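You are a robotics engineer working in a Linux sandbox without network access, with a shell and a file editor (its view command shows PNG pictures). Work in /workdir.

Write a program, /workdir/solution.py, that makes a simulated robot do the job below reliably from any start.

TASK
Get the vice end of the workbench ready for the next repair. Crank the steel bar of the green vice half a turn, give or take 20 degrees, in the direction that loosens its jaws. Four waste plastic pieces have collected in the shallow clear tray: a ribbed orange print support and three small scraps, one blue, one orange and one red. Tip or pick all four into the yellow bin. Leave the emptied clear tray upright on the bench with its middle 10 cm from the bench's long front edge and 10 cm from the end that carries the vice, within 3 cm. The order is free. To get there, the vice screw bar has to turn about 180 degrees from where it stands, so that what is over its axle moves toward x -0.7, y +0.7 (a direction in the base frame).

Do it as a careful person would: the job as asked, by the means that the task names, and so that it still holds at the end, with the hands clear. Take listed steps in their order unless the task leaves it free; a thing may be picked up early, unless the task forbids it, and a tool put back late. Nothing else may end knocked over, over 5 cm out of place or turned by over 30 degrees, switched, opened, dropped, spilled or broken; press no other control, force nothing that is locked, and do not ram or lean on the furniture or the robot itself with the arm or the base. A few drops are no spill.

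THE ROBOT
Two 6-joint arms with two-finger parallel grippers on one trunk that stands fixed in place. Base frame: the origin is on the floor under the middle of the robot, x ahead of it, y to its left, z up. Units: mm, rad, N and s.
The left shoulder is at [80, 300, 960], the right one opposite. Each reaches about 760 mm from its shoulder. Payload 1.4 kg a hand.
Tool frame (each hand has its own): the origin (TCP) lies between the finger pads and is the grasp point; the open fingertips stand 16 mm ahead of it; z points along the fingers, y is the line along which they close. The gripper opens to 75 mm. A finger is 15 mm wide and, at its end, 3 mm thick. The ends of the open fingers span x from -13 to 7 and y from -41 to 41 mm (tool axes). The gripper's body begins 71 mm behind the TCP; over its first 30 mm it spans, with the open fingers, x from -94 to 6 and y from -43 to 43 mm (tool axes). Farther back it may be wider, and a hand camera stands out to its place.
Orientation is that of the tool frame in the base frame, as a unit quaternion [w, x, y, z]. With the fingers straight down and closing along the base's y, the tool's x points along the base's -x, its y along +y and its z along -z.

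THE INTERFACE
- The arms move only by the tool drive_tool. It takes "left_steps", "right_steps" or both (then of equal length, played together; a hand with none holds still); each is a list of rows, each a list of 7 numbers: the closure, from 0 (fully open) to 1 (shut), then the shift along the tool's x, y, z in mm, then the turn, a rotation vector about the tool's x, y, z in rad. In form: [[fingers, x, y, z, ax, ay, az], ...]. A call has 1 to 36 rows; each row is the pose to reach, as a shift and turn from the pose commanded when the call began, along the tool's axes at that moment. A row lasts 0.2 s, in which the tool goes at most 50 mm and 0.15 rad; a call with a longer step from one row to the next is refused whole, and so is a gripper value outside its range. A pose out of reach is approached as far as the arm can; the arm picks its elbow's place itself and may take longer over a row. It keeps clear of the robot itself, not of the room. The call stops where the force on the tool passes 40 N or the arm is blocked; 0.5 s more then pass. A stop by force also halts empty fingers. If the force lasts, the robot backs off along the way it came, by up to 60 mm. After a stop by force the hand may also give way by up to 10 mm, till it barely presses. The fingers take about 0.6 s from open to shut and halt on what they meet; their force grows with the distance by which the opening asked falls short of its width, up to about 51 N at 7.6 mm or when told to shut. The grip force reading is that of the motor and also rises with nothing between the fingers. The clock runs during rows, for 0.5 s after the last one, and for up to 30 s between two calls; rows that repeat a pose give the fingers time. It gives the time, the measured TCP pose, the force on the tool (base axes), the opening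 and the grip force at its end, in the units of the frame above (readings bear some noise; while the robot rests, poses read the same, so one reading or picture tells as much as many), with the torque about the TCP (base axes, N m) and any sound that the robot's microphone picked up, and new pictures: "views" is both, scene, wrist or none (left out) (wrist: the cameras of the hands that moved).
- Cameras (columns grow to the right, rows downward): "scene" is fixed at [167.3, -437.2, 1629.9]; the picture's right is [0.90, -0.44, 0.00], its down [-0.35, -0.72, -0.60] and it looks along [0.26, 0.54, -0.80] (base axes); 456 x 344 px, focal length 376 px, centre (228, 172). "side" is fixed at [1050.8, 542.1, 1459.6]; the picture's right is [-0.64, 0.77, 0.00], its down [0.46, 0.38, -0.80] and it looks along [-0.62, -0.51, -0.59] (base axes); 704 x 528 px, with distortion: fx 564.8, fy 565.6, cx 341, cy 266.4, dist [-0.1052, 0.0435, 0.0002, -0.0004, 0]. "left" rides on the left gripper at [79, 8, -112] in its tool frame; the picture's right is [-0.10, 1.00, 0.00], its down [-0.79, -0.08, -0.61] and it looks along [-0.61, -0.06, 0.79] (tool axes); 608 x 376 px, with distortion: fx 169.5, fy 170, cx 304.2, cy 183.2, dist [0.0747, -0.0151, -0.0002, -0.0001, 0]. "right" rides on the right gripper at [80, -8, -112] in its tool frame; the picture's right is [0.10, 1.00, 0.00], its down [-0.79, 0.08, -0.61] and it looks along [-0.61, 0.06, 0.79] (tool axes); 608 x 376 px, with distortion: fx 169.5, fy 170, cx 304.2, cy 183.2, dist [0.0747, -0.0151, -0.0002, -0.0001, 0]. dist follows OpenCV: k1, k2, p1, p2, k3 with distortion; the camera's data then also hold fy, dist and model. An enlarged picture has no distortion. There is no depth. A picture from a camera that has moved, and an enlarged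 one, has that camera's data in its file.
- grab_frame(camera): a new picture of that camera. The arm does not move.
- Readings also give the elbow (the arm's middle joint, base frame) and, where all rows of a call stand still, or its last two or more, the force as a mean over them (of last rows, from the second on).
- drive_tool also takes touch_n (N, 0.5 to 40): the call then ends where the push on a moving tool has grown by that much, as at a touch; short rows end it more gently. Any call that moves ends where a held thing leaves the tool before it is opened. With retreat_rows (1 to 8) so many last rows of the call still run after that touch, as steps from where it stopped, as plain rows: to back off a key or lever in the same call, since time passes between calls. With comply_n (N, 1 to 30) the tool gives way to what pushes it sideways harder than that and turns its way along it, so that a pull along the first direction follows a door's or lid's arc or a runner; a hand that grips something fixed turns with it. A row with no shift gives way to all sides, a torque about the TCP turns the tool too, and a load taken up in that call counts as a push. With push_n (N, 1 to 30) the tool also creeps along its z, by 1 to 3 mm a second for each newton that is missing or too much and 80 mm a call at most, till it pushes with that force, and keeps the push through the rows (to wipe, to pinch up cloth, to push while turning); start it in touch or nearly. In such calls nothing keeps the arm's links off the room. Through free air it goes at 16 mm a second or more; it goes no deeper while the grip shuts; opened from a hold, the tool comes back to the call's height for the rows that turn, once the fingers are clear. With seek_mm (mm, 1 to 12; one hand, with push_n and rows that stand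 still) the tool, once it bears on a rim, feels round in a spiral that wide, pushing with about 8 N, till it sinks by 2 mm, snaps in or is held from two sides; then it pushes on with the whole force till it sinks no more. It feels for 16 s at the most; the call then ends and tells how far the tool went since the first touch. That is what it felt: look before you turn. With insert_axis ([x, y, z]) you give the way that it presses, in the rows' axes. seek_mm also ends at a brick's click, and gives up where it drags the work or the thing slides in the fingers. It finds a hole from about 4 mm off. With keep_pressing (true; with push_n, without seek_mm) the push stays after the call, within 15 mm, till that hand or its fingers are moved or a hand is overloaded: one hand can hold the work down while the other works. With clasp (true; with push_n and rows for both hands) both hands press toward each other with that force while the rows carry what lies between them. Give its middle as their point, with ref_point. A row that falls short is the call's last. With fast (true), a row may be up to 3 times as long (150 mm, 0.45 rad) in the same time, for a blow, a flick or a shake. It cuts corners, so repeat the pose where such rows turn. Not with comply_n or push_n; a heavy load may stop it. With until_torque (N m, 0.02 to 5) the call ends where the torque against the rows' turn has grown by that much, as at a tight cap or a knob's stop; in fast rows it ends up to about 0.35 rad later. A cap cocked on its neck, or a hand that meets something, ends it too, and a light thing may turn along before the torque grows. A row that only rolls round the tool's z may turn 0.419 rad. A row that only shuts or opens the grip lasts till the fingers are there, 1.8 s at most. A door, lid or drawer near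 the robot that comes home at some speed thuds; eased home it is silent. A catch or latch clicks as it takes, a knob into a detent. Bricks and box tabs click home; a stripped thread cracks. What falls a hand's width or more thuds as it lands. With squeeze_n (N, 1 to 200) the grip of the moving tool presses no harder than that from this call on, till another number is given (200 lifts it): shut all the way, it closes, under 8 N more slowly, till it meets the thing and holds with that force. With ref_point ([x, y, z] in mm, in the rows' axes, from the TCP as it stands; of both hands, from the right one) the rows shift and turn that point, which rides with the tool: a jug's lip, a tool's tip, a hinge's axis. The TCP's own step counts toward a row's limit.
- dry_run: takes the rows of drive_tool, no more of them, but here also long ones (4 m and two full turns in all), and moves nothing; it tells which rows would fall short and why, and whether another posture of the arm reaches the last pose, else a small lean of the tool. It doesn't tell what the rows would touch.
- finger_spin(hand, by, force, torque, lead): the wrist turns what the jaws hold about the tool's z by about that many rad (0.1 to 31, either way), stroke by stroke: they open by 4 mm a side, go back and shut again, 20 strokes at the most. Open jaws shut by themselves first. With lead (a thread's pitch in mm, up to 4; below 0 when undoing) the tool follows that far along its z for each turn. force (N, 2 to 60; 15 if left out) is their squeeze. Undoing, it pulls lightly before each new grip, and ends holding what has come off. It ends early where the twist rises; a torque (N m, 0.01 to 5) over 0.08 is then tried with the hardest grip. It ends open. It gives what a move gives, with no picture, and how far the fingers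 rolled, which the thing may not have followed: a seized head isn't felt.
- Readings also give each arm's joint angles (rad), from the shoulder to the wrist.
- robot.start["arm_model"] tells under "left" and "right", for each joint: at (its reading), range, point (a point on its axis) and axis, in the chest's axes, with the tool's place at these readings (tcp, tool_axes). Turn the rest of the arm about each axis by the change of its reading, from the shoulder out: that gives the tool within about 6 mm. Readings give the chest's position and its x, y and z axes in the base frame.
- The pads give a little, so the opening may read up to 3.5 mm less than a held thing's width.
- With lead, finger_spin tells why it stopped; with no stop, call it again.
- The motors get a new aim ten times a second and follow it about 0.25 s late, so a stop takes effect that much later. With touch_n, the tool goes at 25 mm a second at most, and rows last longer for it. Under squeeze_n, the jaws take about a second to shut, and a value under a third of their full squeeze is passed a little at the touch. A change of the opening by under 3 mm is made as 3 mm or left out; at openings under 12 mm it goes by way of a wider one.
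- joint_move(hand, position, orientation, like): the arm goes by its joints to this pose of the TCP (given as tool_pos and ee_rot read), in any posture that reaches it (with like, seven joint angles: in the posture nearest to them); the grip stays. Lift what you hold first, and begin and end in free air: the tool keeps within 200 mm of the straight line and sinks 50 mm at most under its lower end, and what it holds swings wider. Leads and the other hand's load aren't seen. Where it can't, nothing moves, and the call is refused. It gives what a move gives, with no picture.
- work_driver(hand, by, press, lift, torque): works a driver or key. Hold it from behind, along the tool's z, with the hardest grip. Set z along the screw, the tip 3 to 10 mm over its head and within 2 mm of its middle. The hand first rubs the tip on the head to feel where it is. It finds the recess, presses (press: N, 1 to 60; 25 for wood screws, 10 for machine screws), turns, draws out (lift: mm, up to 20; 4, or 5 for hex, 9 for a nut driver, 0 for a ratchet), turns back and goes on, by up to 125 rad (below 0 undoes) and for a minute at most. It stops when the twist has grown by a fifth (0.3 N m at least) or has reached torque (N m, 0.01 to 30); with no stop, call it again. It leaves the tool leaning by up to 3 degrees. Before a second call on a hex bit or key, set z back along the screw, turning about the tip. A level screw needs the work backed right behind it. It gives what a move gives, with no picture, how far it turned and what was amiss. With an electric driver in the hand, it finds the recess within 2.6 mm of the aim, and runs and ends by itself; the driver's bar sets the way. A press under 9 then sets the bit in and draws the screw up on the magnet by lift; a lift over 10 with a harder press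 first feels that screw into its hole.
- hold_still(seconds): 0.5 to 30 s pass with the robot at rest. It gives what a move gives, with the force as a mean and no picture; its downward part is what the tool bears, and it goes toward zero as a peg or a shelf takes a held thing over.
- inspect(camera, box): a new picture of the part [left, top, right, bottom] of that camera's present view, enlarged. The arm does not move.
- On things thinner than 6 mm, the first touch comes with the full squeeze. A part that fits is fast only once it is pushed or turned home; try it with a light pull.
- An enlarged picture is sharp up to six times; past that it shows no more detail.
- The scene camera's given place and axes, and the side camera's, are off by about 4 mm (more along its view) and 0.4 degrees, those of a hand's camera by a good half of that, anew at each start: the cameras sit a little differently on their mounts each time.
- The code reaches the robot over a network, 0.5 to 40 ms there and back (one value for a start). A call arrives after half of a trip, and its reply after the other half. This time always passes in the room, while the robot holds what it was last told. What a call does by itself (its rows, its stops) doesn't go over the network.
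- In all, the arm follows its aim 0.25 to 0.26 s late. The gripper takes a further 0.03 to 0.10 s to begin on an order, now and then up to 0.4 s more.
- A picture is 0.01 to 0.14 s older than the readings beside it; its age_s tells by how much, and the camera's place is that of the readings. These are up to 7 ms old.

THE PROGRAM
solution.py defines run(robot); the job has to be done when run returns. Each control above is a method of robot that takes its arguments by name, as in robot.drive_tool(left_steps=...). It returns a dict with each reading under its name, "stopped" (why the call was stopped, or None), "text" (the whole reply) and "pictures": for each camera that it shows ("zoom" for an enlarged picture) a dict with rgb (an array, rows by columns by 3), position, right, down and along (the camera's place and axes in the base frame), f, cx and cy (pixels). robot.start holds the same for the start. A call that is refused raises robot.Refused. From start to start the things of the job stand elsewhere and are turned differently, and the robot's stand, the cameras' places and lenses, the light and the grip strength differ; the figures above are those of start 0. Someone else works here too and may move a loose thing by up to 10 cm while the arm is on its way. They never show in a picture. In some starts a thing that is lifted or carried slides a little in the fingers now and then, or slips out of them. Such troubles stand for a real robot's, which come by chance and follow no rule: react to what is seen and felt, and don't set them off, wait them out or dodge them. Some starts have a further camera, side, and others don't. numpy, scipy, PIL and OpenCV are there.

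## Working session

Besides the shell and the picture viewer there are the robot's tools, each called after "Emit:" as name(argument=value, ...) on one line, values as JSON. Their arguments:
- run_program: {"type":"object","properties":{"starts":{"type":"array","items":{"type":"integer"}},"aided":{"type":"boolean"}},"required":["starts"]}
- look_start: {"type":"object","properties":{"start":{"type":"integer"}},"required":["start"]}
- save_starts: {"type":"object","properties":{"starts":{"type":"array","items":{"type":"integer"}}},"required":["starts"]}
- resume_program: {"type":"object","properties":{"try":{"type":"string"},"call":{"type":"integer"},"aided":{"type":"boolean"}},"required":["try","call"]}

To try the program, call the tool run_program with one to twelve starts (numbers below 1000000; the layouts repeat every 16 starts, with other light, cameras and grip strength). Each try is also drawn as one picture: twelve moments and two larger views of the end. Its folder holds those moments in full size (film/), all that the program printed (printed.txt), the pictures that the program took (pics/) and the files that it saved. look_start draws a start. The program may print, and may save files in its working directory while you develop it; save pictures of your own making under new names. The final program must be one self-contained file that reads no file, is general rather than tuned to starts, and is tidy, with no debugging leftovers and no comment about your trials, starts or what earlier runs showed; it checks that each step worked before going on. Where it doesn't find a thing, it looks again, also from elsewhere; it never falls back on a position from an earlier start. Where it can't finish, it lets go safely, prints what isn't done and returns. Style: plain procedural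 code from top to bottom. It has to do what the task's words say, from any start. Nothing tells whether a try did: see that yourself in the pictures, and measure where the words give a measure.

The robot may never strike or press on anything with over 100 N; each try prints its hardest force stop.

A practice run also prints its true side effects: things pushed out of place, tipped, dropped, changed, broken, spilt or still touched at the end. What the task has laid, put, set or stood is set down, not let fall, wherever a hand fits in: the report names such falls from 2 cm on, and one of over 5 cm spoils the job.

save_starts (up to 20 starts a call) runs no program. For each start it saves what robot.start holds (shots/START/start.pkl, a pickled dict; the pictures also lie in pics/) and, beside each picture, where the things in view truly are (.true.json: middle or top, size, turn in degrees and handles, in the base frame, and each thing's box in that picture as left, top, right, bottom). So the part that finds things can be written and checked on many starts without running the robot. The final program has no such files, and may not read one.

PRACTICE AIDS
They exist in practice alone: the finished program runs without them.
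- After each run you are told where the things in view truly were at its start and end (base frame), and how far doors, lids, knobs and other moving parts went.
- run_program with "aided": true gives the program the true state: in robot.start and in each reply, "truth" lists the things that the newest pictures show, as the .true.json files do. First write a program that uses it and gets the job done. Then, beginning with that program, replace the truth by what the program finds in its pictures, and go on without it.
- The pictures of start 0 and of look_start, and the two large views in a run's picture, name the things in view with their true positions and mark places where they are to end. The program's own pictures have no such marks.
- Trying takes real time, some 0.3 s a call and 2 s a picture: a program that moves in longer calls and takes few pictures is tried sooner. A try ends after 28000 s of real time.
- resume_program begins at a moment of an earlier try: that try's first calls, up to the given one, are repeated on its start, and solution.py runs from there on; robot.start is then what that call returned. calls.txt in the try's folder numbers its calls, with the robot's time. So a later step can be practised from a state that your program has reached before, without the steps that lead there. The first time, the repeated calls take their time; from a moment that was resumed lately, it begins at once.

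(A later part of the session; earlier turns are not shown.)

Emit:
run_program(starts=[0], aided=true)

```text
start 0: the program ran to its end; ended at 10 s after 22 calls; force stops 0; side effects: none; picture: runs/002_start0/film.png
truly, at the start (base frame, mm): vice screw bar middle [527.0, -195.0, 896.0], turned to -0.0 degrees (shut 0.0, open 200.0); failed print scrap middle [521.0, 40.0, 860.0], turned 135.0 degrees; parts bin middle [640.0, 303.0, 912.0], turned -50.0 degrees; failed print scrap middle [479.0, 83.0, 860.0], turned 135.0 degrees; snapped print support middle [449.0, 53.0, 862.0], turned 135.0 degrees; failed print scrap middle [490.0, 9.0, 860.0], turned 135.0 degrees; clear parts tray middle [484.0, 46.0, 862.0], turned 135.0 degrees; bench light switch middle [388.0, 235.0, 780.0], turned to 12.0 degrees (shut -12.0, open 12.0); vice jaw middle [580.0, -142.0, 920.0], slid to -0.0 (shut 0.0, open 80.0); printed gear middle [707.0, 177.0, 854.0], turned 135.0 degrees; felt applicator middle [693.0, 85.0, 872.0], turned 145.0 degrees; failed print scrap middle [782.0, -311.0, 860.0], turned -150.0 degrees; small bolt middle [788.0, 263.0, 854.0], turned -25.0 degrees; scrap tray middle [806.0, -311.0, 870.0], turned 135.0 degrees; spray bottle middle [820.0, -184.0, 985.0], turned -135.0 degrees
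truly, at the end (base frame, mm): vice screw bar middle [527.0, -195.0, 896.0], turned to -0.0 degrees (shut 0.0, open 200.0); failed print scrap middle [521.0, 40.0, 860.0], turned 135.0 degrees; parts bin middle [640.0, 303.0, 912.0], turned -50.0 degrees; failed print scrap middle [479.0, 83.0, 860.0], turned 135.0 degrees; snapped print support middle [449.0, 53.0, 862.0], turned 135.0 degrees; failed print scrap middle [490.0, 9.0, 860.0], turned 135.0 degrees; clear parts tray middle [484.0, 46.0, 862.0], turned 135.0 degrees; vice jaw middle [580.0, -142.0, 920.0], slid to -0.0 (shut 0.0, open 80.0); printed gear middle [707.0, 177.0, 854.0], turned 135.0 degrees; felt applicator middle [693.0, 85.0, 872.0], turned 145.0 degrees; failed print scrap middle [782.0, -311.0, 860.0], turned -150.0 degrees; small bolt middle [788.0, 263.0, 854.0], turned -25.0 degrees; scrap tray middle [806.0, -311.0, 870.0], turned 135.0 degrees; spray bottle middle [820.0, -184.0, 985.0], turned -135.0 degrees; measuring jug middle [827.0, 163.0, 922.0], turned -135.0 degrees; bed glue tin middle [774.0, 25.0, 860.0], turned 135.0 degrees
truly, parts that move: vice screw bar turns from 0 (shut) to 200 (open) degrees: -0 at the start, -0 to -0 on the way, -0 at the end; bench light switch turns from -12 (shut) to 12 (open) degrees: 12 at the start, 12 to 12 on the way, 12 at the end; vice jaw slides from 0 (shut) to 80 (open) mm: -0 at the start, -0 to -0 on the way, -0 at the end
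, 'cx': 117.3, 'cy': 470.0, 'age_s': 0.051, 'rgb': (344, 456, 3)}
dict_keys(['stopped', 'text', '3.26 times; it has an f, cx and cy of its own', 'truth', 'pictures'])
{'position': array([1050.8,  542.1, 1459.6]), 'right': array([-0.6385,  0.7697,  0.    ]), 'down': array([ 0.4576,  0.3796, -0.804 ]), 'along': array([-0.6188, -0.5133, -0.5946]), 'f': 1578.2, 'cx': -165.1, 'cy': 581.6, 'age_s': 0.024, 'rgb': (525, 704, 3)}
dict_keys(['stopped', 'text', '2.79 times; it has an f, cx and cy of its own', 'truth', 'pictures'])
left to [ 470   60 1060] err [-60.9 231.9 -50. ] [ 0.3 -3.6 -0.3] None [-3.6, 1.4, -2.7] [0.024, 0.436, 0.0, 1.161, 1.482, 1.578, 0.017]
left to [470  60 960] err [-41.7 173.6  37.1] [-2.  -3.6 34.5] None [-11.2, 2.0, -5.8] [0.178, 0.534, 0.0, 1.066, 1.471, 1.569, -0.003]
{'position': array([ 344.2,  257. , 1103.4]), 'right': array([0.2767, 0.9609, 0.0055]), 'down': array([ 0.7147, -0.2096,  0.6673]), 'along': array([ 0.6424, -0.1807, -0.7448]), 'f': 364.1, 'cx': 488.3, 'cy': 209.3, 'age_s': 0.022, 'rgb': (378, 608, 3)}
dict_keys(['stopped', 'text', '2.15 times; it has an f, cx and cy of its own', 'truth', 'pictures'])
{'position': array([1050.8,  542.1, 1459.6]), 'right': array([-0.6385,  0.7697,  0.    ]), 'down': array([ 0.4576,  0.3796, -0.804 ]), 'along': array([-0.6188, -0.5133, -0.5946]), 'f': 1629.3, 'cx': 354.7, 'cy': 462.2, 'age_s': 0.029, 'rgb': (525, 704, 3)}
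dict_keys(['stopped', 'text', '2.88 times; it has an f, cx and cy of its own', 'truth', 'pictures'])
{'position': array([ 167.3, -437.2, 1629.9]), 'right': array([ 0.8983, -0.4393,  0.    ]), 'down': array([-0.3509, -0.7174, -0.6018]), 'along': array([ 0.2644,  0.5406, -0.7986]), 'f': 856.7, 'cx': 173.3, 'cy': 279.2, 'age_s': 0.031, 'rgb': (344, 456, 3)}
dict_keys(['stopped', 'text', '2.28 times; it has an f, cx and cy of its own', 'truth', 'pictures'])
left to [ 400  300 1080] err [ 28.5 -65.7 -82.3] [ -0.5  -4.2 -10.4] None [-1.8, 0.3, -1.4] [0.176, 0.534, 0.0, 1.065, 1.471, 1.569, -0.005]
right to [ 430 -292  896] err [ 0.1 -3.7  6.4] [-0.9  0.8 -0.1] None [-1.3, 1.1, 3.5] [-0.419, 0.459, 0.0, 2.658, -1.494, 0.368, -0.049]
{'position': array([ 354.7, -382. ,  825.2]), 'right': array([-0.7025,  0.7049, -0.0981]), 'down': array([-0.4783, -0.3655,  0.7986]), 'along': array([0.5269, 0.6079, 0.5939]), 'f': 371.7, 'cx': 300.2, 'cy': 325.5, 'age_s': 0.047, 'rgb': (378, 608, 3)}
dict_keys(['stopped', 'text', '2.19 times; it has an f, cx and cy of its own', 'truth', 'pictures'])
```

```bash
cd /workdir; ls runs/002_start0 runs/002_start0/*/; head -c 5000 runs/002_start0/printed.txt; cat runs/002_start0/calls.txt | cut -c1-200
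```

```text
runs/002_start0:
calls.txt
film
film.png
log.pkl
pics
printed.txt
solution.py

runs/002_start0/film/:
00_0s.png
01_3s.png
02_3s.png
03_3s.png
04_3s.png
05_4s.png
06_4s.png
07_5s.png
08_5s.png
09_10s.png
10_10s.png
11_10s.png

runs/002_start0/pics/:
000_left.json
000_left.png
000_right.json
000_right.png
000_scene.json
000_scene.png
000_side.json
000_side.png
003_scene.json
003_scene.png
004_zoom.json
004_zoom.png
005_scene.json
005_scene.png
006_zoom.json
006_zoom.png
007_scene.json
007_scene.png
008_zoom.json
008_zoom.png
009_side.json
009_side.png
010_zoom.json
010_zoom.png
011_left.json
011_left.png
011_scene.json
011_scene.png
012_left.json
012_left.png
012_scene.json
012_scene.png
013_left.json
013_left.png
014_zoom.json
014_zoom.png
015_side.json
015_side.png
016_zoom.json
016_zoom.png
017_scene.json
017_scene.png
018_zoom.json
018_zoom.png
020_right.json
020_right.png
020_scene.json
020_scene.png
021_right.json
021_right.png
022_zoom.json
022_zoom.png
[{'name': 'vice screw bar', 'centre': [527.0, -195.0, 896.0], 'handles': [[525.0, -196.0, 896.0]], 'moves': 'turns', 'axis': [-0.71, -0.71, 0.0], 'pivot': [538.0, -183.0, 896.0], 'now': -0.0, 'shut_open': [0.0, 200.0]}, {'name': 'failed print scrap', 'centre': [521.0, 40.0, 860.0], 'size': [20.0, 14.0, 12.0], 'yaw': 135.0, 'tilt': 0, 'foot_top_z': [854.0, 866.0]}, {'name': 'parts bin', 'centre': [640.0, 303.0, 912.0], 'size': [150.0, 235.0, 125.0], 'yaw': -50.0, 'tilt': 0, 'foot_top_z': [850.0, 975.0], 'handles': [[552.0, 229.0, 915.0]]}]
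left to [ 399.  300. 1080.] err [  9.8  -0.5 -69.8] [ 0.3 -3.6 -0.3] None [-8.7, 0.2, -5.0] [0.005, 0.435, 0.0, 1.162, 1.482, 1.578, 0.0]
time: 1.4
left_tool_pos: [408.6, 299.3, 1010.2]
left_ee_rot: [0.031, 0.003, 1.0, 0.003]
left_contact_force: [-8.7, 0.2, -5.0]
left_torque: [0.02, -0.35, 0.01]
left_opening: 75.0
left_gripper_force: 0.0
left_joint angles: [0.005, 0.435, 0.0, 1.162, 1.482, 1.578, 0.0]
left_elbow: [191.1, 299.1, 1199.2]
left hand out of reach, approached as far as the arm can: row 4 (row 4: joint 4 at its end (1 is at the shoulder); short by 4.0 mm and 0.0 rad)
right_tool_pos: [396.7, -297.9, 884.2]
right_ee_rot: [-0.001, -0.004, 1.0, 0.004]
right_contact_force: [-0.8, 0.3, -0.4]
right_torque: [-0.01, 0.01, -0.02]
right_opening: 75.0
right_gripper_force: 0.0
right_joint angles: [0.003, 0.468, 0.0, 1.63, 1.045, 1.564, -0.003]
right_elbow: [199.2, -300.0, 1195.9]
left joints allow a turn about the tool's z of: [2.094, -2.094]
chest position: [-0.1, 0.0, 960.0]
chest axes: [[1.0, 0.0, 0.0], [0.0, 1.0, 0.0], [0.0, 0.0, 1.0]]
right to [ 330 -380 1000] err [-0.4  2.3 -5.3] [0.1 0.7 0. ] None [-2.7, 2.0, -3.1] [-0.243, 0.208, 0.0, 1.539, 1.407, 1.571, -0.243]
{'position': array([ 167.3, -437.2, 1629.9]), 'right': array([ 0.8983, -0.4393,  0.    ]), 'down': array([-0.3509, -0.7174, -0.6018]), 'along': array([ 0.2644,  0.5406, -0.7986]), 'f': 1900.9, 'cx': -277.9, 'cy': -156.8, 'age_s': 0.051, 'rgb': (344, 456, 3)}
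dict_keys(['stopped', 'text', '5.06 times; it has an f, cx and cy of its own', 'truth', 'pictures'])
{'position': array([ 167.3, -437.2, 1629.9]), 'right': array([ 0.8983, -0.4393,  0.    ]), 'down': array([-0.3509, -0.7174, -0.6018]), 'along': array([ 0.2644,  0.5406, -0.7986]), 'f': 1900.9, 'cx': 86.4, 'cy': 166.9, 'age_s': 0.024, 'rgb': (344, 456, 3)}
dict_keys(['stopped', 'text', '5.06 times; it has an f, cx and cy of its own', 'truth', 'pictures'])
{'position': array([ 167.3, -437.2, 1629.9]), 'right': array([ 0.8983, -0.4393,  0.    ]), 'down': array([-0.3509, -0.7174, -0.6018]), 'along': array([ 0.2644,  0.5406, -0.7986]), 'f': 1223.9, 'cx': 117.3, 'cy': 470.0, 'age_s': 0.051, 'rgb': (344, 456, 3)}
dict_keys(['stopped', 'text', '3.26 times; it has an f, cx and cy of its own', 'truth', 'pictures'])
{'position': array([1050.8,  542.1, 1459.6]), 'right': array([-0.6385,  0.7697,  0.    ]), 'down': array([ 0.4576,  0.3796, -0.804 ]), 'along': array([-0.6188, -0.5133, -0.5946]), 'f': 1578.2, 'cx': -165.1, 'cy': 581.6, 'age_s': 0.024, 'rgb': (525, 704, 3)}
dict_keys(['stopped', 'text', '2.79 times; it has an f, cx and cy of its own', 'truth', 'pictures'])
left to [ 470   60 1060] err [-60.9 231.9 -50. ] [ 0.3 -3.6 -0.3] None [-3.6, 1.4, -2.7] [0.024, 0.436, 0.0, 1.161, 1.482, 1.578, 0.017]
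left to [470  60 960] err [-41.7 173.6  37.1] [-2.  -3.6 34.5] None [-11.2, 2.0, -5.8] [0.178, 0.534, 0.0, 1.066, 1.471, 1.569, -0.003]
{'position': array([ 344.2,  257. , 1103.4]), 'right': array([0.2767, 0.9609, 0.0055]), 'down': array([ 0.7147, -0.2096,  0.6673]), 'along': array([ 0.6424, -0.1807, -0.7448]), 'f': 364.1, 'cx': 488.3, 'cy': 209.3, 'age_s': 0.022, 'rgb': (378, 608, 3)}
dict_keys(['stopped', 'text', '2.15 times; it has an f, cx and cy of its own', 'truth', 'pictures'])
{'position': array([1050.8,  542.1, 1459.6]), 'right': array([-0.6385,  0.7697,  0.    ]), 'down': array([ 0.4576,  0.3796, -0.804 ]), 'along': array([-0.6188, -0.5133, -0.5946]), 'f': 1629.3, 'cx': 354.7, 'cy': 462.2, 'age_s': 0.029, 'rgb': (525, 704, 3)}
dict_keys(['stopped', 'text', '2.88 times; it has an f, cx and cy of its own', 'truth', 'pictures'])
{'position': array([ 167.3, -437.2, 1629.9]), 'right': array([ 0.8983, -0.4393,  0.    ]), 'down': array([-0.3509, -0.7174, -0.6018]), 'along': array([ 0.2644,  0.5406, -0.7986]), 'f': 856.7, 'cx': 173.3, 'cy': 279.2, 'age_s': 0.031, 'rgb': (344, 456, 3)}
dict_keys(['stopped', 'text', '2.28 times; it has an f, cx and cy of its own', 'truth', 'pictures'])
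left to [ 400  300 1080] err [ 28.5 -65.7 -82.3] [ -0.5  -4.2 -10.4] None [-1.8, 0.3, -1.4] [0.176, 0.534, 0.0, 1.065, 1.471, 1.569, -0.005]
right to [ 430 -292  896] err [ 0.1 -3.7  6.4] [-0.9  0.8 -0.1] None [-1.3, 1.1, 3.5] [-0.419, 0.459, 0.0, 2.658, -1.494, 0.368, -0.049]
{'position': array([ 354.7, -382. ,  825.2]), 'right': array([-0.7025,  0.7049, -0.0981]), 'down': array([-0.4783, -0.3655,  0.7986]), 'along': array([0.5269, 0.6079, 0.5939]), 'f': 371.7, 'cx': 300.2, 'cy': 325.5,1 1.4 s drive_tool
2 3.1 s drive_tool
3 3.1 s grab_frame
4 3.1 s inspect
5 3.1 s grab_frame
6 3.2 s inspect
7 3.2 s grab_frame
8 3.2 s inspect
9 3.2 s grab_frame
10 3.3 s inspect
11 4.0 s drive_tool
12 5.0 s drive_tool
13 5.0 s grab_frame
14 5.0 s inspect
15 5.0 s grab_frame
16 5.1 s inspect
17 5.1 s grab_frame
18 5.1 s inspect
19 5.8 s drive_tool
20 9.6 s drive_tool
21 9.6 s grab_frame
22 9.6 s inspect
```

View /workdir/runs/002_start0/film.png

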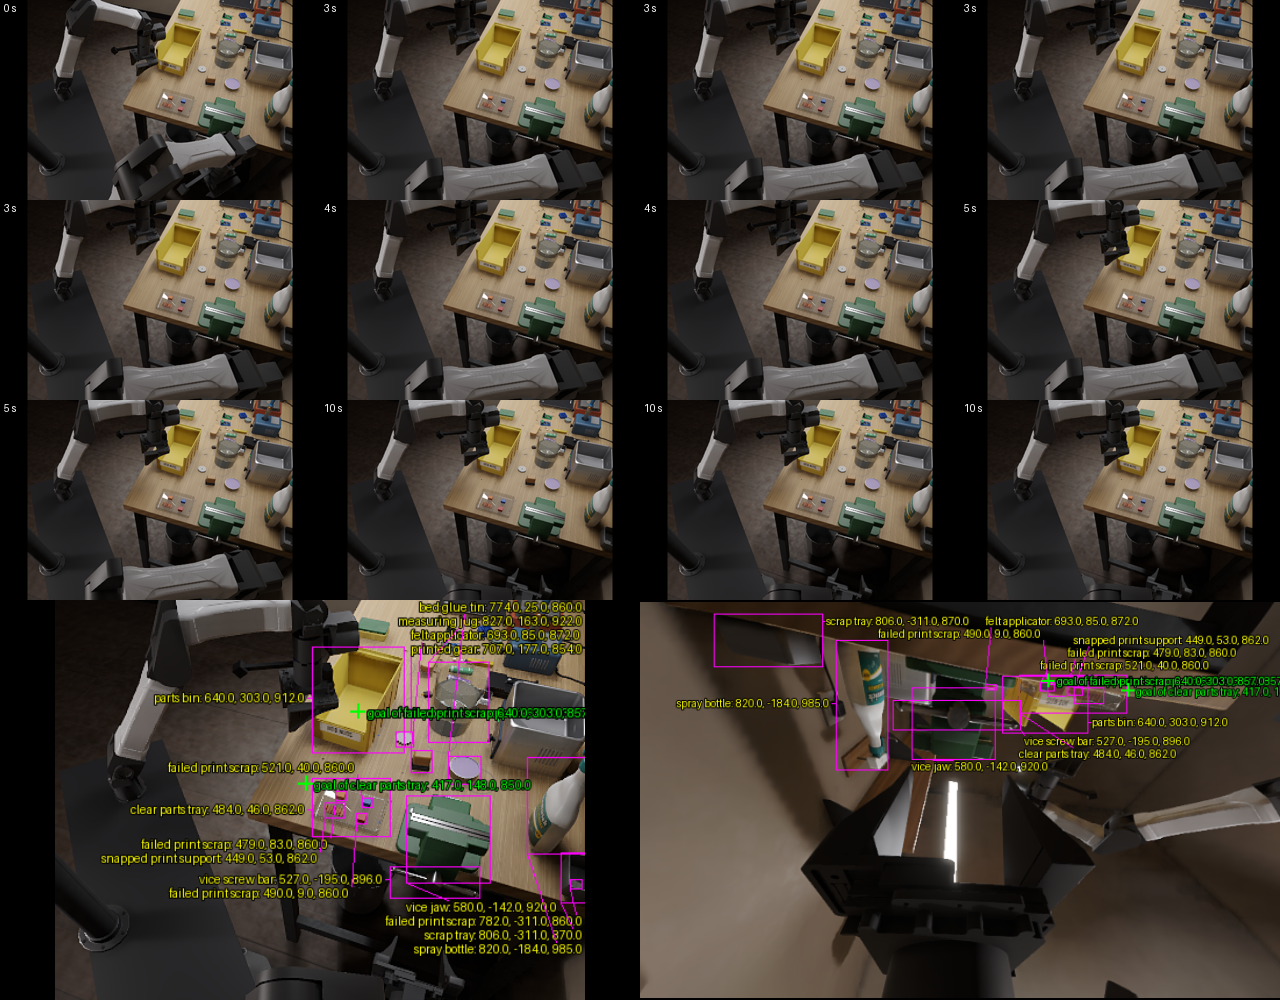

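```bash
cd /workdir; cat > dev/tile.py <<'E'
import sys,cv2,numpy as np
def tile(ims,cols,h=None):
    h=h or max(i.shape[0] for i in ims)
    ims=[cv2.resize(i,(int(i.shape[1]*h/i.shape[0]),h),interpolation=cv2.INTER_AREA if i.shape[0]>h else cv2.INTER_CUBIC) for i in ims]
    rows=[np.hstack(ims[i:i+cols]) for i in range(0,len(ims),cols)]
    W=max(r.shape[1] for r in rows)
    return np.vstack([np.pad(r,((0,0),(0,W-r.shape[1]),(0,0))) for r in rows])
if __name__=='__main__':
    cols=int(sys.argv[1]); h=int(sys.argv[2])
    cv2.imwrite('/workdir/dev/t.png',tile([cv2.imread(f) for f in sys.argv[3:]],cols,h))
E
cd runs/002_start0/pics; python3 /workdir/dev/tile.py 3 400 004_zoom.png 006_zoom.png 008_zoom.png 010_zoom.png 016_zoom.png 018_zoom.png 011_left.png 022_zoom.png
```

```text
(no output)
```

View /workdir/dev/t.png

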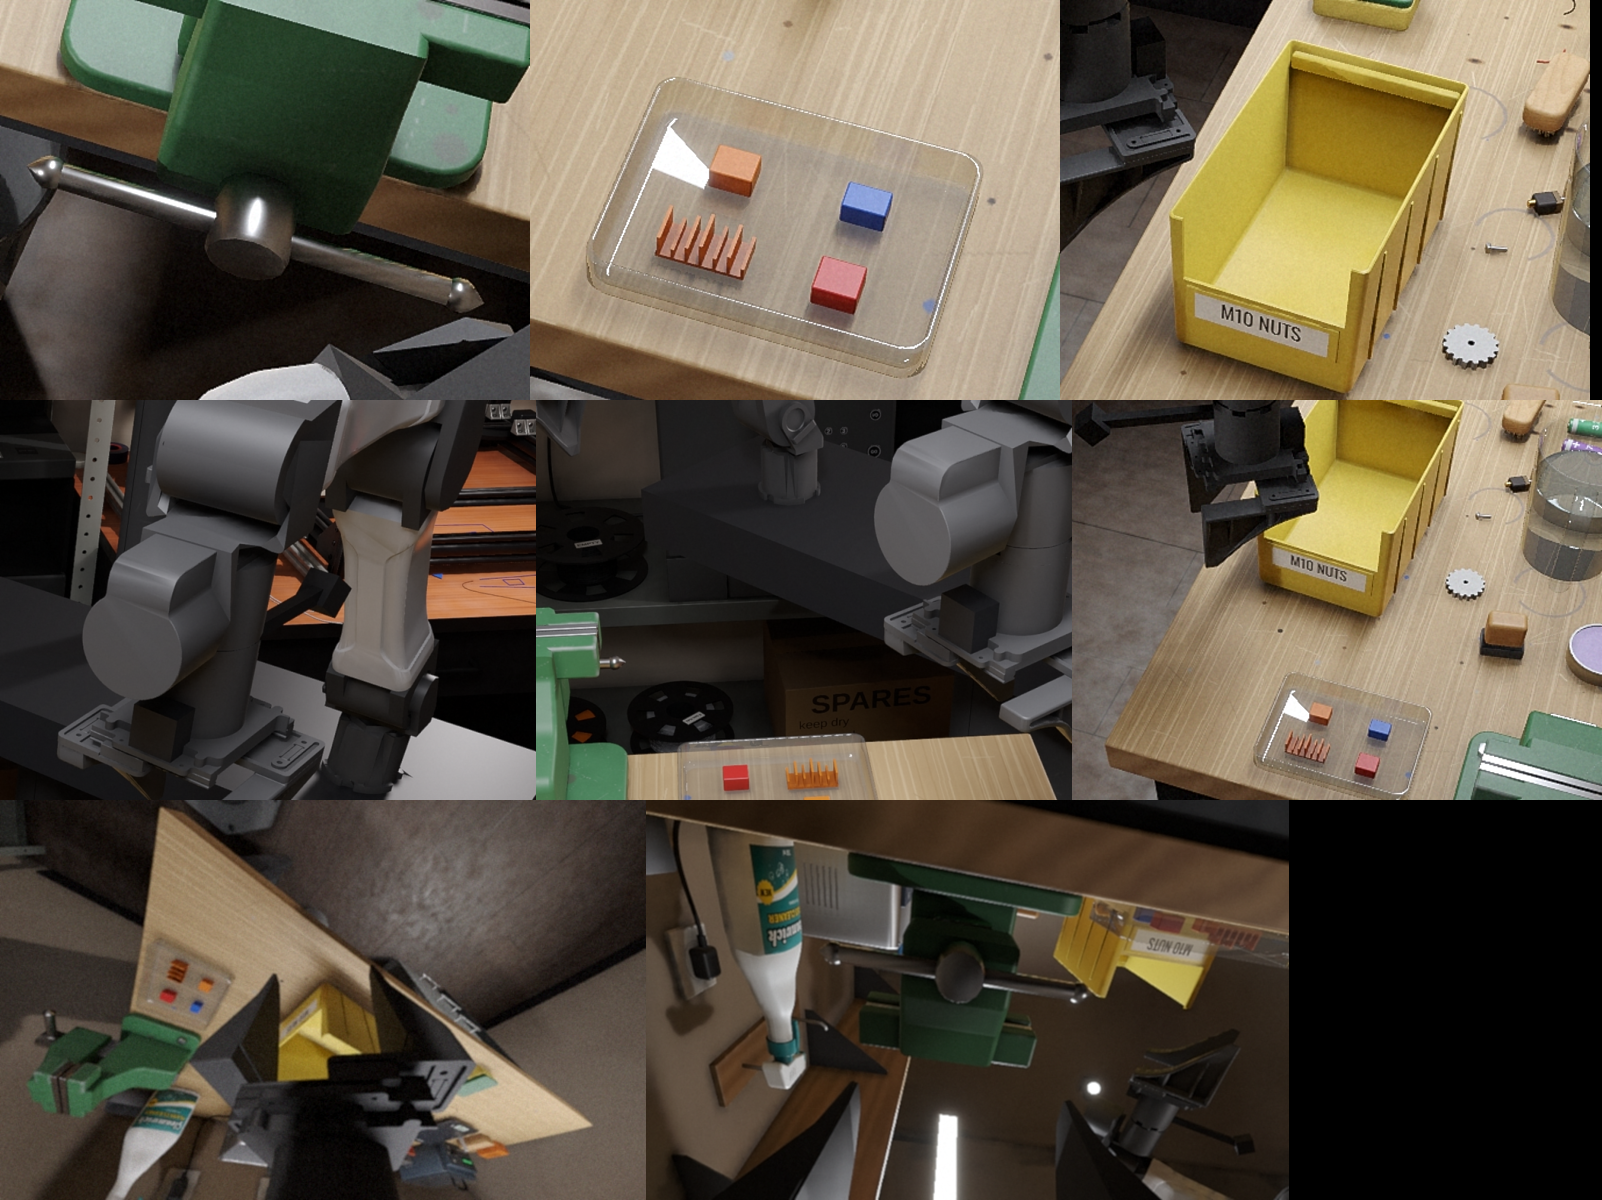

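```bash
cd /workdir; python3 -c "
import pickle
L=pickle.load(open('runs/002_start0/log.pkl','rb'))
print(L[4].keys()); print(L[4]['truth'][:4]); print(L[6]['truth'][:3]); print(L[6]['text']); print(L[-2]['text'])
"
cat > dev/kin.py <<'E'
import numpy as np, pickle
from scipy.spatial.transform import Rotation as Rot
st=pickle.load(open('/workdir/shots/0/start.pkl','rb'))
M=st['arm_model']
IDX=[0,1,3,4,5,6]
def rodr(a,t):
    K=np.array([[0,-a[2],a[1]],[a[2],0,-a[0]],[-a[1],a[0],0]])
    return np.eye(3)+np.sin(t)*K+(1-np.cos(t))*K@K
def fk(hand,q):
    m=M[hand];R=np.eye(3);t=np.array([0,0,960.]);ax=[];pt=[]
    for i,j in enumerate(IDX):
        a=np.array(m['axis'][j]);a=a/np.linalg.norm(a);p=np.array(m['point'][j])
        ax.append(R@a);pt.append(R@p+t)
        Rj=rodr(a,q[i]-m['at'][j]);t=t+R@(p-Rj@p);R=R@Rj
    return R@np.array(m['tcp'])+t,R@np.array(m['tool_axes']).T,np.array(ax),np.array(pt)
def ik(hand,p,R,q0=None):
    m=M[hand];lim=np.array([m['range'][j] for j in IDX])
    q=np.array([m['at'][j] for j in IDX]) if q0 is None else np.array(q0)
    for it in range(100):
        P,Q,ax,pt=fk(hand,q)
        e=np.r_[(p-P)/200,Rot.from_matrix(R@Q.T).as_rotvec()]
        if np.linalg.norm(e)<1e-4:break
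        J=np.vstack([np.cross(ax,P-pt).T/200,ax.T])
        dq=np.linalg.solve(J.T@J+1e-4*np.eye(6),J.T@e)
        q=q+dq*min(1,0.3/np.abs(dq).max())
    return q,min((q-lim[:,0]).min(),(lim[:,1]-q).min()) if np.linalg.norm(e)<1e-3 else -9
def down(yaw,pitch=0):
    return Rot.from_euler('z',yaw).as_matrix()@Rot.from_euler('y',-pitch).as_matrix()@np.diag([-1.,1,-1])
if __name__=='__main__':
    np.set_printoptions(precision=2,suppress=True,linewidth=150)
    print('min pitch deg needed; rows z, cols x')
    xs=range(300,760,50);print('    ',list(xs))
    for z in range(870,1200,30):
        row=[]
        for x in xs:
            for pd in range(-20,90,2):
                q,mg=ik('left',np.array([x,300,z]),down(0,np.radians(pd)))
                if mg>0.04:break
            row.append(pd)
        print(z,row)
E
python3 dev/kin.py
```

```text
dict_keys(['stopped', 'text', 'time', 'left_tool_pos', 'left_ee_rot', 'left_contact_force', 'left_torque', 'left_opening', 'left_gripper_force', 'left_joint angles', 'left_elbow', 'left hand out of reach, approached as far as the arm can', 'right_tool_pos', 'right_ee_rot', 'right_contact_force', 'right_torque', 'right_opening', 'right_gripper_force', 'right_joint angles', 'right_elbow', "left joints allow a turn about the tool's z of", 'chest position', 'chest axes', 'truth', 'pictures'])
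[{'name': 'vice screw bar', 'centre': [527.0, -195.0, 896.0], 'handles': [[525.0, -196.0, 896.0]], 'moves': 'turns', 'axis': [-0.71, -0.71, 0.0], 'pivot': [538.0, -183.0, 896.0], 'now': -0.0, 'shut_open': [0.0, 200.0]}, {'name': 'failed print scrap', 'centre': [521.0, 40.0, 860.0], 'size': [20.0, 14.0, 12.0], 'yaw': 135.0, 'tilt': 0, 'foot_top_z': [854.0, 866.0]}, {'name': 'parts bin', 'centre': [640.0, 303.0, 912.0], 'size': [150.0, 235.0, 125.0], 'yaw': -50.0, 'tilt': 0, 'foot_top_z': [850.0, 975.0], 'handles': [[552.0, 229.0, 915.0]]}, {'name': 'failed print scrap', 'centre': [479.0, 83.0, 860.0], 'size': [20.0, 16.0, 12.0], 'yaw': 135.0, 'tilt': 0, 'foot_top_z': [854.0, 866.0]}]
[{'name': 'vice screw bar', 'centre': [527.0, -195.0, 896.0], 'handles': [[525.0, -196.0, 896.0]], 'moves': 'turns', 'axis': [-0.71, -0.71, 0.0], 'pivot': [538.0, -183.0, 896.0], 'now': -0.0, 'shut_open': [0.0, 200.0]}, {'name': 'failed print scrap', 'centre': [521.0, 40.0, 860.0], 'size': [20.0, 14.0, 12.0], 'yaw': 135.0, 'tilt': 0, 'foot_top_z': [854.0, 866.0]}, {'name': 'parts bin', 'centre': [640.0, 303.0, 912.0], 'size': [150.0, 235.0, 125.0], 'yaw': -50.0, 'tilt': 0, 'foot_top_z': [850.0, 975.0], 'handles': [[552.0, 229.0, 915.0]]}]
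2.15 times; it has an f, cx and cy of its own
time: 9.6
left_tool_pos: [426.0, 234.7, 995.5]
left_ee_rot: [0.03, 0.091, 0.995, -0.003]
left_contact_force: [1.8, -0.1, -0.7]
left_torque: [-0.07, -0.35, 0.03]
left_opening: 75.0
left_gripper_force: 0.2
left_joint angles: [0.176, 0.534, 0.0, 1.075, 1.473, 1.569, -0.005]
left_elbow: [211.9, 272.9, 1187.2]
right_tool_pos: [430.1, -295.7, 902.4]
right_ee_rot: [0.647, -0.273, 0.66, 0.267]
right_contact_force: [-1.3, 1.1, 3.5]
right_torque: [0.02, 0.08, -0.08]
right_opening: 75.0
right_gripper_force: 0.0
right_joint angles: [-0.419, 0.459, 0.0, 2.658, -1.494, 0.368, -0.049]
right_elbow: [184.9, -355.9, 1197.1]
right joints allow a turn about the tool's z of: [0.0, 0.0]
chest position: [-0.1, 0.0, 960.0]
chest axes: [[1.0, 0.0, 0.0], [0.0, 1.0, 0.0], [0.0, 0.0, 1.0]]
min pitch deg needed; rows z, cols x
     [300, 350, 400, 450, 500, 550, 600, 650, 700, 750]
870 [-20, -20, -20, -12, -4, 6, 18, 28, 40, 52]
900 [-20, -20, -16, -8, 0, 8, 20, 32, 42, 54]
930 [-20, -18, -12, -4, 2, 12, 22, 34, 44, 56]
960 [-16, -12, -6, 0, 6, 16, 26, 36, 48, 58]
990 [-8, -6, 0, 4, 12, 20, 30, 40, 50, 62]
1020 [0, 2, 6, 10, 16, 24, 34, 44, 54, 64]
1050 [8, 8, 10, 14, 20, 28, 38, 46, 56, 68]
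1080 [16, 16, 16, 20, 26, 32, 42, 50, 60, 72]
1110 [22, 22, 22, 26, 30, 38, 46, 56, 64, 76]
1140 [30, 28, 28, 32, 36, 44, 52, 60, 70, 80]
1170 [36, 34, 34, 38, 42, 48, 56, 64, 74, 86]
```

Emit:
save_starts(starts=[16,17,18,19,20,21,22,23,24,25,26,27,28,29,30,31])

```text
shots/16: start.pkl, pics/000_scene.true.json, pics/000_right.true.json, pics/000_left.true.json, pics/000_side.true.json
shots/17: start.pkl, pics/000_scene.true.json, pics/000_right.true.json, pics/000_left.true.json, pics/000_side.true.json
shots/18: start.pkl, pics/000_scene.true.json, pics/000_right.true.json, pics/000_left.true.json, pics/000_side.true.json
shots/19: start.pkl, pics/000_scene.true.json, pics/000_right.true.json, pics/000_left.true.json, pics/000_side.true.json
shots/20: start.pkl, pics/000_scene.true.json, pics/000_right.true.json, pics/000_left.true.json, pics/000_side.true.json
shots/21: start.pkl, pics/000_scene.true.json, pics/000_right.true.json, pics/000_left.true.json, pics/000_side.true.json
shots/22: start.pkl, pics/000_scene.true.json, pics/000_right.true.json, pics/000_left.true.json, pics/000_side.true.json
shots/23: start.pkl, pics/000_scene.true.json, pics/000_right.true.json, pics/000_left.true.json, pics/000_side.true.json
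shots/24: start.pkl, pics/000_scene.true.json, pics/000_right.true.json, pics/000_left.true.json, pics/000_side.true.json
shots/25: start.pkl, pics/000_scene.true.json, pics/000_right.true.json, pics/000_left.true.json, pics/000_side.true.json
shots/26: start.pkl, pics/000_scene.true.json, pics/000_right.true.json, pics/000_left.true.json, pics/000_side.true.json
shots/27: start.pkl, pics/000_scene.true.json, pics/000_right.true.json, pics/000_left.true.json, pics/000_side.true.json
shots/28: start.pkl, pics/000_scene.true.json, pics/000_right.true.json, pics/000_left.true.json, pics/000_side.true.json
shots/29: start.pkl, pics/000_scene.true.json, pics/000_right.true.json, pics/000_left.true.json, pics/000_side.true.json
shots/30: start.pkl, pics/000_scene.true.json, pics/000_right.true.json, pics/000_left.true.json, pics/000_side.true.json
shots/31: start.pkl, pics/000_scene.true.json, pics/000_right.true.json, pics/000_left.true.json, pics/000_side.true.json
```

```bash
cd /workdir; cat > dev/mont.py <<'E'
import pickle,numpy as np,cv2,sys,json
a=int(sys.argv[1])
S=[pickle.load(open(f'shots/{s}/start.pkl','rb')) for s in range(a,a+16)]
for s,d in enumerate(S):
    th={}
    for c in d['pictures']:
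        for t in json.load(open(f'shots/{s+a}/pics/000_{c}.true.json'))['things']: th[t['name']]=t
    print(s+a,list(d['pictures']),d['pictures']['scene']['position'],d['pictures']['scene']['f'],d['pictures']['scene']['rgb'].shape,d['pictures']['left']['f'],d['pictures']['left']['rgb'].shape,d['pictures'].get('side',{}).get('position'),th['parts bin']['centre'],th['parts bin']['yaw'],th['clear parts tray']['centre'])
ims=[cv2.resize(d['pictures']['scene']['rgb'],(400,300),interpolation=cv2.INTER_AREA) for d in S]
m=np.vstack([np.hstack(ims[i*4:i*4+4]) for i in range(4)])
cv2.imwrite(f'dev/t.png',m[...,::-1])
E
python3 dev/mont.py 16
```

```text
16 ['scene', 'right', 'left', 'side'] [ 294.9 -582.9 1537.5] 387.0 (344, 456, 3) 169.5 (376, 608, 3) [ 621.6  692.8 1618.8] [640.0, 303.0, 912.0] -50.0 [484.0, 46.0, 862.0]
17 ['scene', 'right', 'left', 'side'] [ 984.5  583.2 1486.6] 400.4 (344, 456, 3) 169.5 (376, 608, 3) [ 152.2  295.4 1810.7] [561.0, 343.0, 912.0] -75.0 [449.0, 81.0, 862.0]
18 ['scene', 'right', 'left', 'side'] [ 434.1 -566.8 1615. ] 378.3 (344, 456, 3) 169.5 (376, 608, 3) [ 721.9  573.5 1615. ] [629.0, 272.0, 912.0] 34.0 [484.0, -25.0, 862.0]
19 ['scene', 'right', 'left', 'side'] [ 555.7 -499.2 1634.5] 472.6 (344, 456, 3) 169.5 (376, 608, 3) [ 292.7  276.7 1840.2] [588.0, 327.0, 912.0] 147.0 [484.0, 46.0, 862.0]
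20 ['scene', 'right', 'left', 'side'] [ 349.3  299.7 1852.1] 427.3 (344, 456, 3) 169.5 (376, 608, 3) [1172.6  405.4 1353.5] [556.0, 362.0, 912.0] 141.0 [449.0, 81.0, 862.0]
21 ['scene', 'right', 'left', 'side'] [1077.6  582.5 1485.4] 429.3 (344, 456, 3) 169.5 (376, 608, 3) [ 464.9  209.8 1897.8] [617.0, 333.0, 912.0] -7.0 [520.0, 81.0, 862.0]
22 ['scene', 'right', 'left', 'side'] [ 735.1 -386.6 1691.8] 430.7 (344, 456, 3) 169.5 (376, 608, 3) [ 188.1   43.1 1810.8] [571.0, 234.0, 912.0] -2.0 [484.0, -25.0, 862.0]
23 ['scene', 'right', 'left', 'side'] [1024.7  283.9 1541.2] 402.2 (344, 456, 3) 169.5 (376, 608, 3) [ 596.  -190.2 1809. ] [549.0, 196.0, 912.0] -95.0 [484.0, -25.0, 862.0]
24 ['scene', 'right', 'left', 'side'] [ 515.3 -397.8 1748.4] 433.8 (344, 456, 3) 169.5 (376, 608, 3) [ 999.2  164.7 1748.4] [585.0, 388.0, 912.0] 171.0 [484.0, 117.0, 862.0]
25 ['scene', 'right', 'left', 'side'] [ 613.   678.5 1635.4] 419.3 (344, 456, 3) 169.5 (376, 608, 3) [ 266.7  179.3 1860.7] [542.0, 346.0, 912.0] -155.0 [484.0, 117.0, 862.0]
26 ['scene', 'right', 'left', 'side'] [  38.8  437.7 1691.7] 415.8 (344, 456, 3) 169.5 (376, 608, 3) [ 637.2   -2.7 1857.1] [617.0, 346.0, 912.0] 60.0 [484.0, 46.0, 862.0]
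27 ['scene', 'right', 'left', 'side'] [ 130.8 -301.4 1704.6] 472.6 (344, 456, 3) 169.5 (376, 608, 3) [ 416.2  574.7 1704.7] [609.0, 275.0, 912.0] -32.0 [484.0, 46.0, 862.0]
28 ['scene', 'right', 'left', 'side'] [ 182.1 -315.6 1737.8] 440.4 (344, 456, 3) 169.5 (376, 608, 3) [ 446.5  209.5 1895.9] [563.0, 363.0, 912.0] -93.0 [484.0, 117.0, 862.0]
29 ['scene', 'right', 'left', 'side'] [ 969.4  323.8 1631.7] 367.6 (344, 456, 3) 169.5 (376, 608, 3) [ 111.6    8.9 1806.8] [571.0, 346.0, 912.0] 36.0 [449.0, 81.0, 862.0]
30 ['scene', 'right', 'left', 'side'] [ 368.2  578.1 1708.3] 438.7 (344, 456, 3) 169.5 (376, 608, 3) [ 524.6 -415.  1708.2] [576.0, 296.0, 912.0] -126.0 [520.0, 81.0, 862.0]
31 ['scene', 'right', 'left', 'side'] [ 394.5  651.7 1667.4] 442.6 (344, 456, 3) 169.5 (376, 608, 3) [ 242.9   96.4 1853.4] [600.0, 296.0, 912.0] 117.0 [484.0, 46.0, 862.0]
```

View /workdir/dev/t.png

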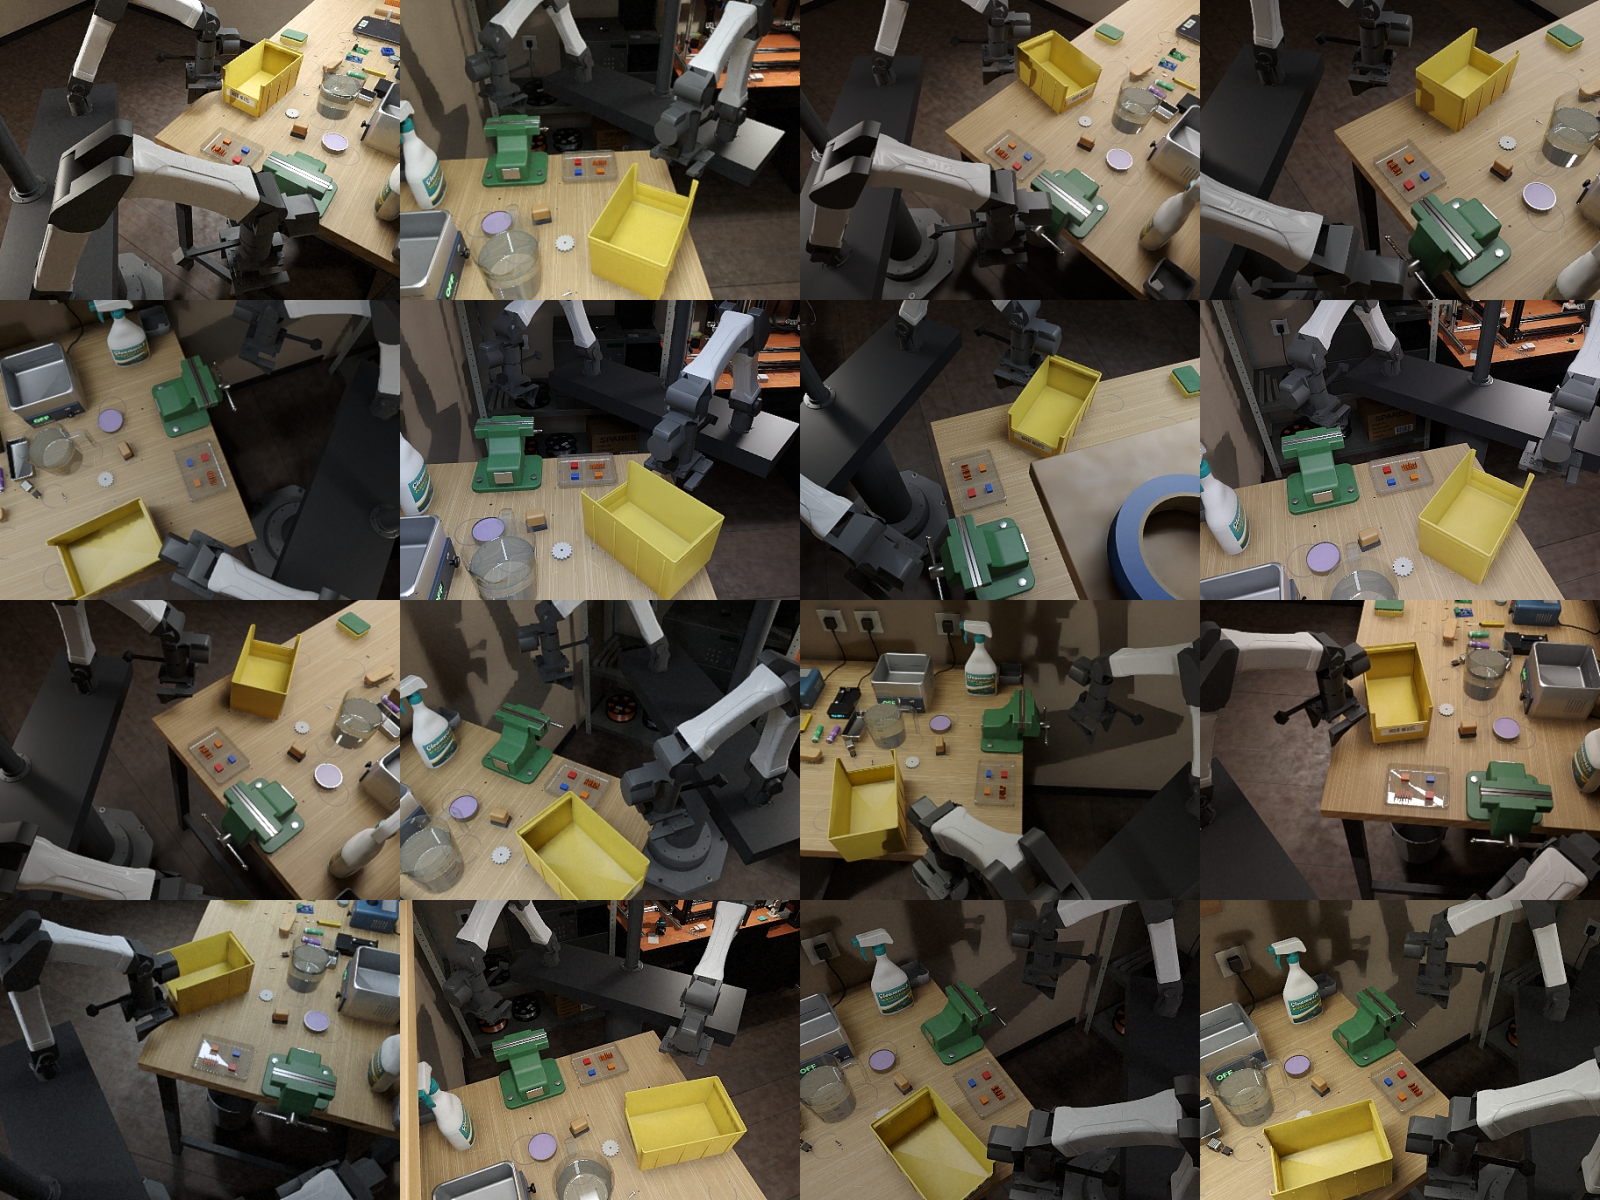

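```bash
cd /workdir; cat > dev/base.py <<'E'
import numpy as np, pickle, cv2
from scipy.spatial.transform import Rotation as Rot
S = {}
LOG = []
def rot_of(q):
    return Rot.from_quat([q[1], q[2], q[3], q[0]]).as_matrix()

def pose(hand):
    st = S['st']
    return np.array(st[hand + '_tool_pos'], float), rot_of(st[hand + '_ee_rot'])

def aim(yaw, pitch=0.0, roll=0.0):
    return Rot.from_euler('ZY', [yaw, -pitch], degrees=True).as_matrix() @ np.diag([-1.0, 1.0, -1.0]) @ Rot.from_euler('z', roll, degrees=True).as_matrix()

def move(hand, p, R, grip=0.0, step=35, **kw):
    p0, R0 = pose(hand)
    d = R0.T @ (np.array(p, float) - p0)
    w = Rot.from_matrix(R0.T @ R).as_rotvec()
    n = int(max(1, np.ceil(np.linalg.norm(d) / step), np.ceil(np.linalg.norm(w) / 0.12)))
    rows = [[grip, *(d * (i + 1) / n), *(w * (i + 1) / n)] for i in range(n)]
    rows = [[float(x) for x in r] for r in rows + [rows[-1]]]
    r = S['robot'].drive_tool(**{hand + '_steps': rows}, **kw)
    S['st'] = r
    p1, R1 = pose(hand)
    print(hand, 'to', np.round(p), 'err', np.round(p1 - p, 1), np.round(np.degrees(Rot.from_matrix(R1 @ R.T).as_rotvec()), 1), r['stopped'], r[hand + '_contact_force'], r[hand + '_opening'], [v for k, v in r.items() if 'reach' in k])
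    return r

def proj(pic, P):
    d = np.atleast_2d(P) - pic['position']
    x = d @ pic['right'] / (d @ pic['along']); y = d @ pic['down'] / (d @ pic['along'])
    if 'dist' in pic:
        k = pic['dist']; r2 = x * x + y * y
        s = 1 + k[0] * r2 + k[1] * r2 ** 2 + k[4] * r2 ** 3
        x, y = x * s + 2 * k[2] * x * y + k[3] * (r2 + 2 * x * x), y * s + k[2] * (r2 + 2 * y * y) + 2 * k[3] * x * y
    return np.stack([pic['cx'] + pic['f'] * x, pic['cy'] + pic.get('fy', pic['f']) * y], -1)

def snap(cam, tag, box=None):
    r = S['robot'].grab_frame(camera=cam) if box is None else S['robot'].inspect(camera=cam, box=[int(b) for b in box])
    pic = r['pictures'][cam if box is None else 'zoom']
    LOG.append(dict(tag=tag, cam=cam, box=box, pic=pic, st={k: v for k, v in S['st'].items() if k != 'pictures'}))
    return pic
E
cp dev/base.py solution.py; cat >> solution.py <<'E'

def run(robot):
    S['robot'] = robot; S['st'] = robot.start
    T = robot.start['truth']
    tray = np.array([t for t in T if t['name'] == 'clear parts tray'][0]['centre'])
    U = np.array([1, 1, 0]) / 2 ** .5; V = np.array([1, -1, 0]) / 2 ** .5; Z = np.array([0, 0, 1.])
    tray[2] = 850
    p, R = pose('left')
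    move('left', [300, 300, 1000], aim(0, 5))
    move('right', [280, -420, 1000], aim(-25, 5))
    move('left', [300, 200, 1110], aim(-20, 27))
    move('left', [300, 200, 1110], aim(-20, 27))
    snap('left', 'survey'); snap('left', 'survey', [150, 0, 458, 190])
    for k, (du, dv, z, pit) in enumerate([(0, -60, 1020, 28), (0, 0, 950, 24), (22, 30, 905, 24), (22, -30, 905, 24), (-22, -30, 905, 24)]):
        for i in range(3):
            move('left', tray + du * U + dv * V + (z - 850) * Z, aim(-45, pit), grip=0.5)
        snap('left', 'p%d' % k); snap('left', 'p%d' % k, [174, 50, 434, 212])
    for i in range(2):
        move('left', tray + 0 * U + -110 * V + 45 * Z, aim(-45, 20), grip=0.5)
    snap('left', 'bench')
    r = move('left', tray + 0 * U + -110 * V + -5 * Z, aim(-45, 20), grip=0.5, step=5, touch_n=6)
    print(r['text'])
    snap('left', 'touch')
    move('left', tray + 0 * U + -110 * V + 45 * Z, aim(-45, 20), grip=0.5)
    r = move('left', tray + 0 * U + -110 * V + -5 * Z, aim(-45, 20), grip=0.5, step=2, touch_n=10)
    move('left', tray + 0 * U + -110 * V + 45 * Z, aim(-45, 20), grip=0.5)
    r = move('left', tray + 0 * U + -110 * V + -5 * Z, aim(-45, 20), grip=0.5, step=2, touch_n=3)
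    move('left', tray + 0 * U + -110 * V + 45 * Z, aim(-45, 20), grip=1)
    snap('left', 'shut')
    pickle.dump((LOG, T), open('log.pkl', 'wb'))
E
```

```text
(no output)
```

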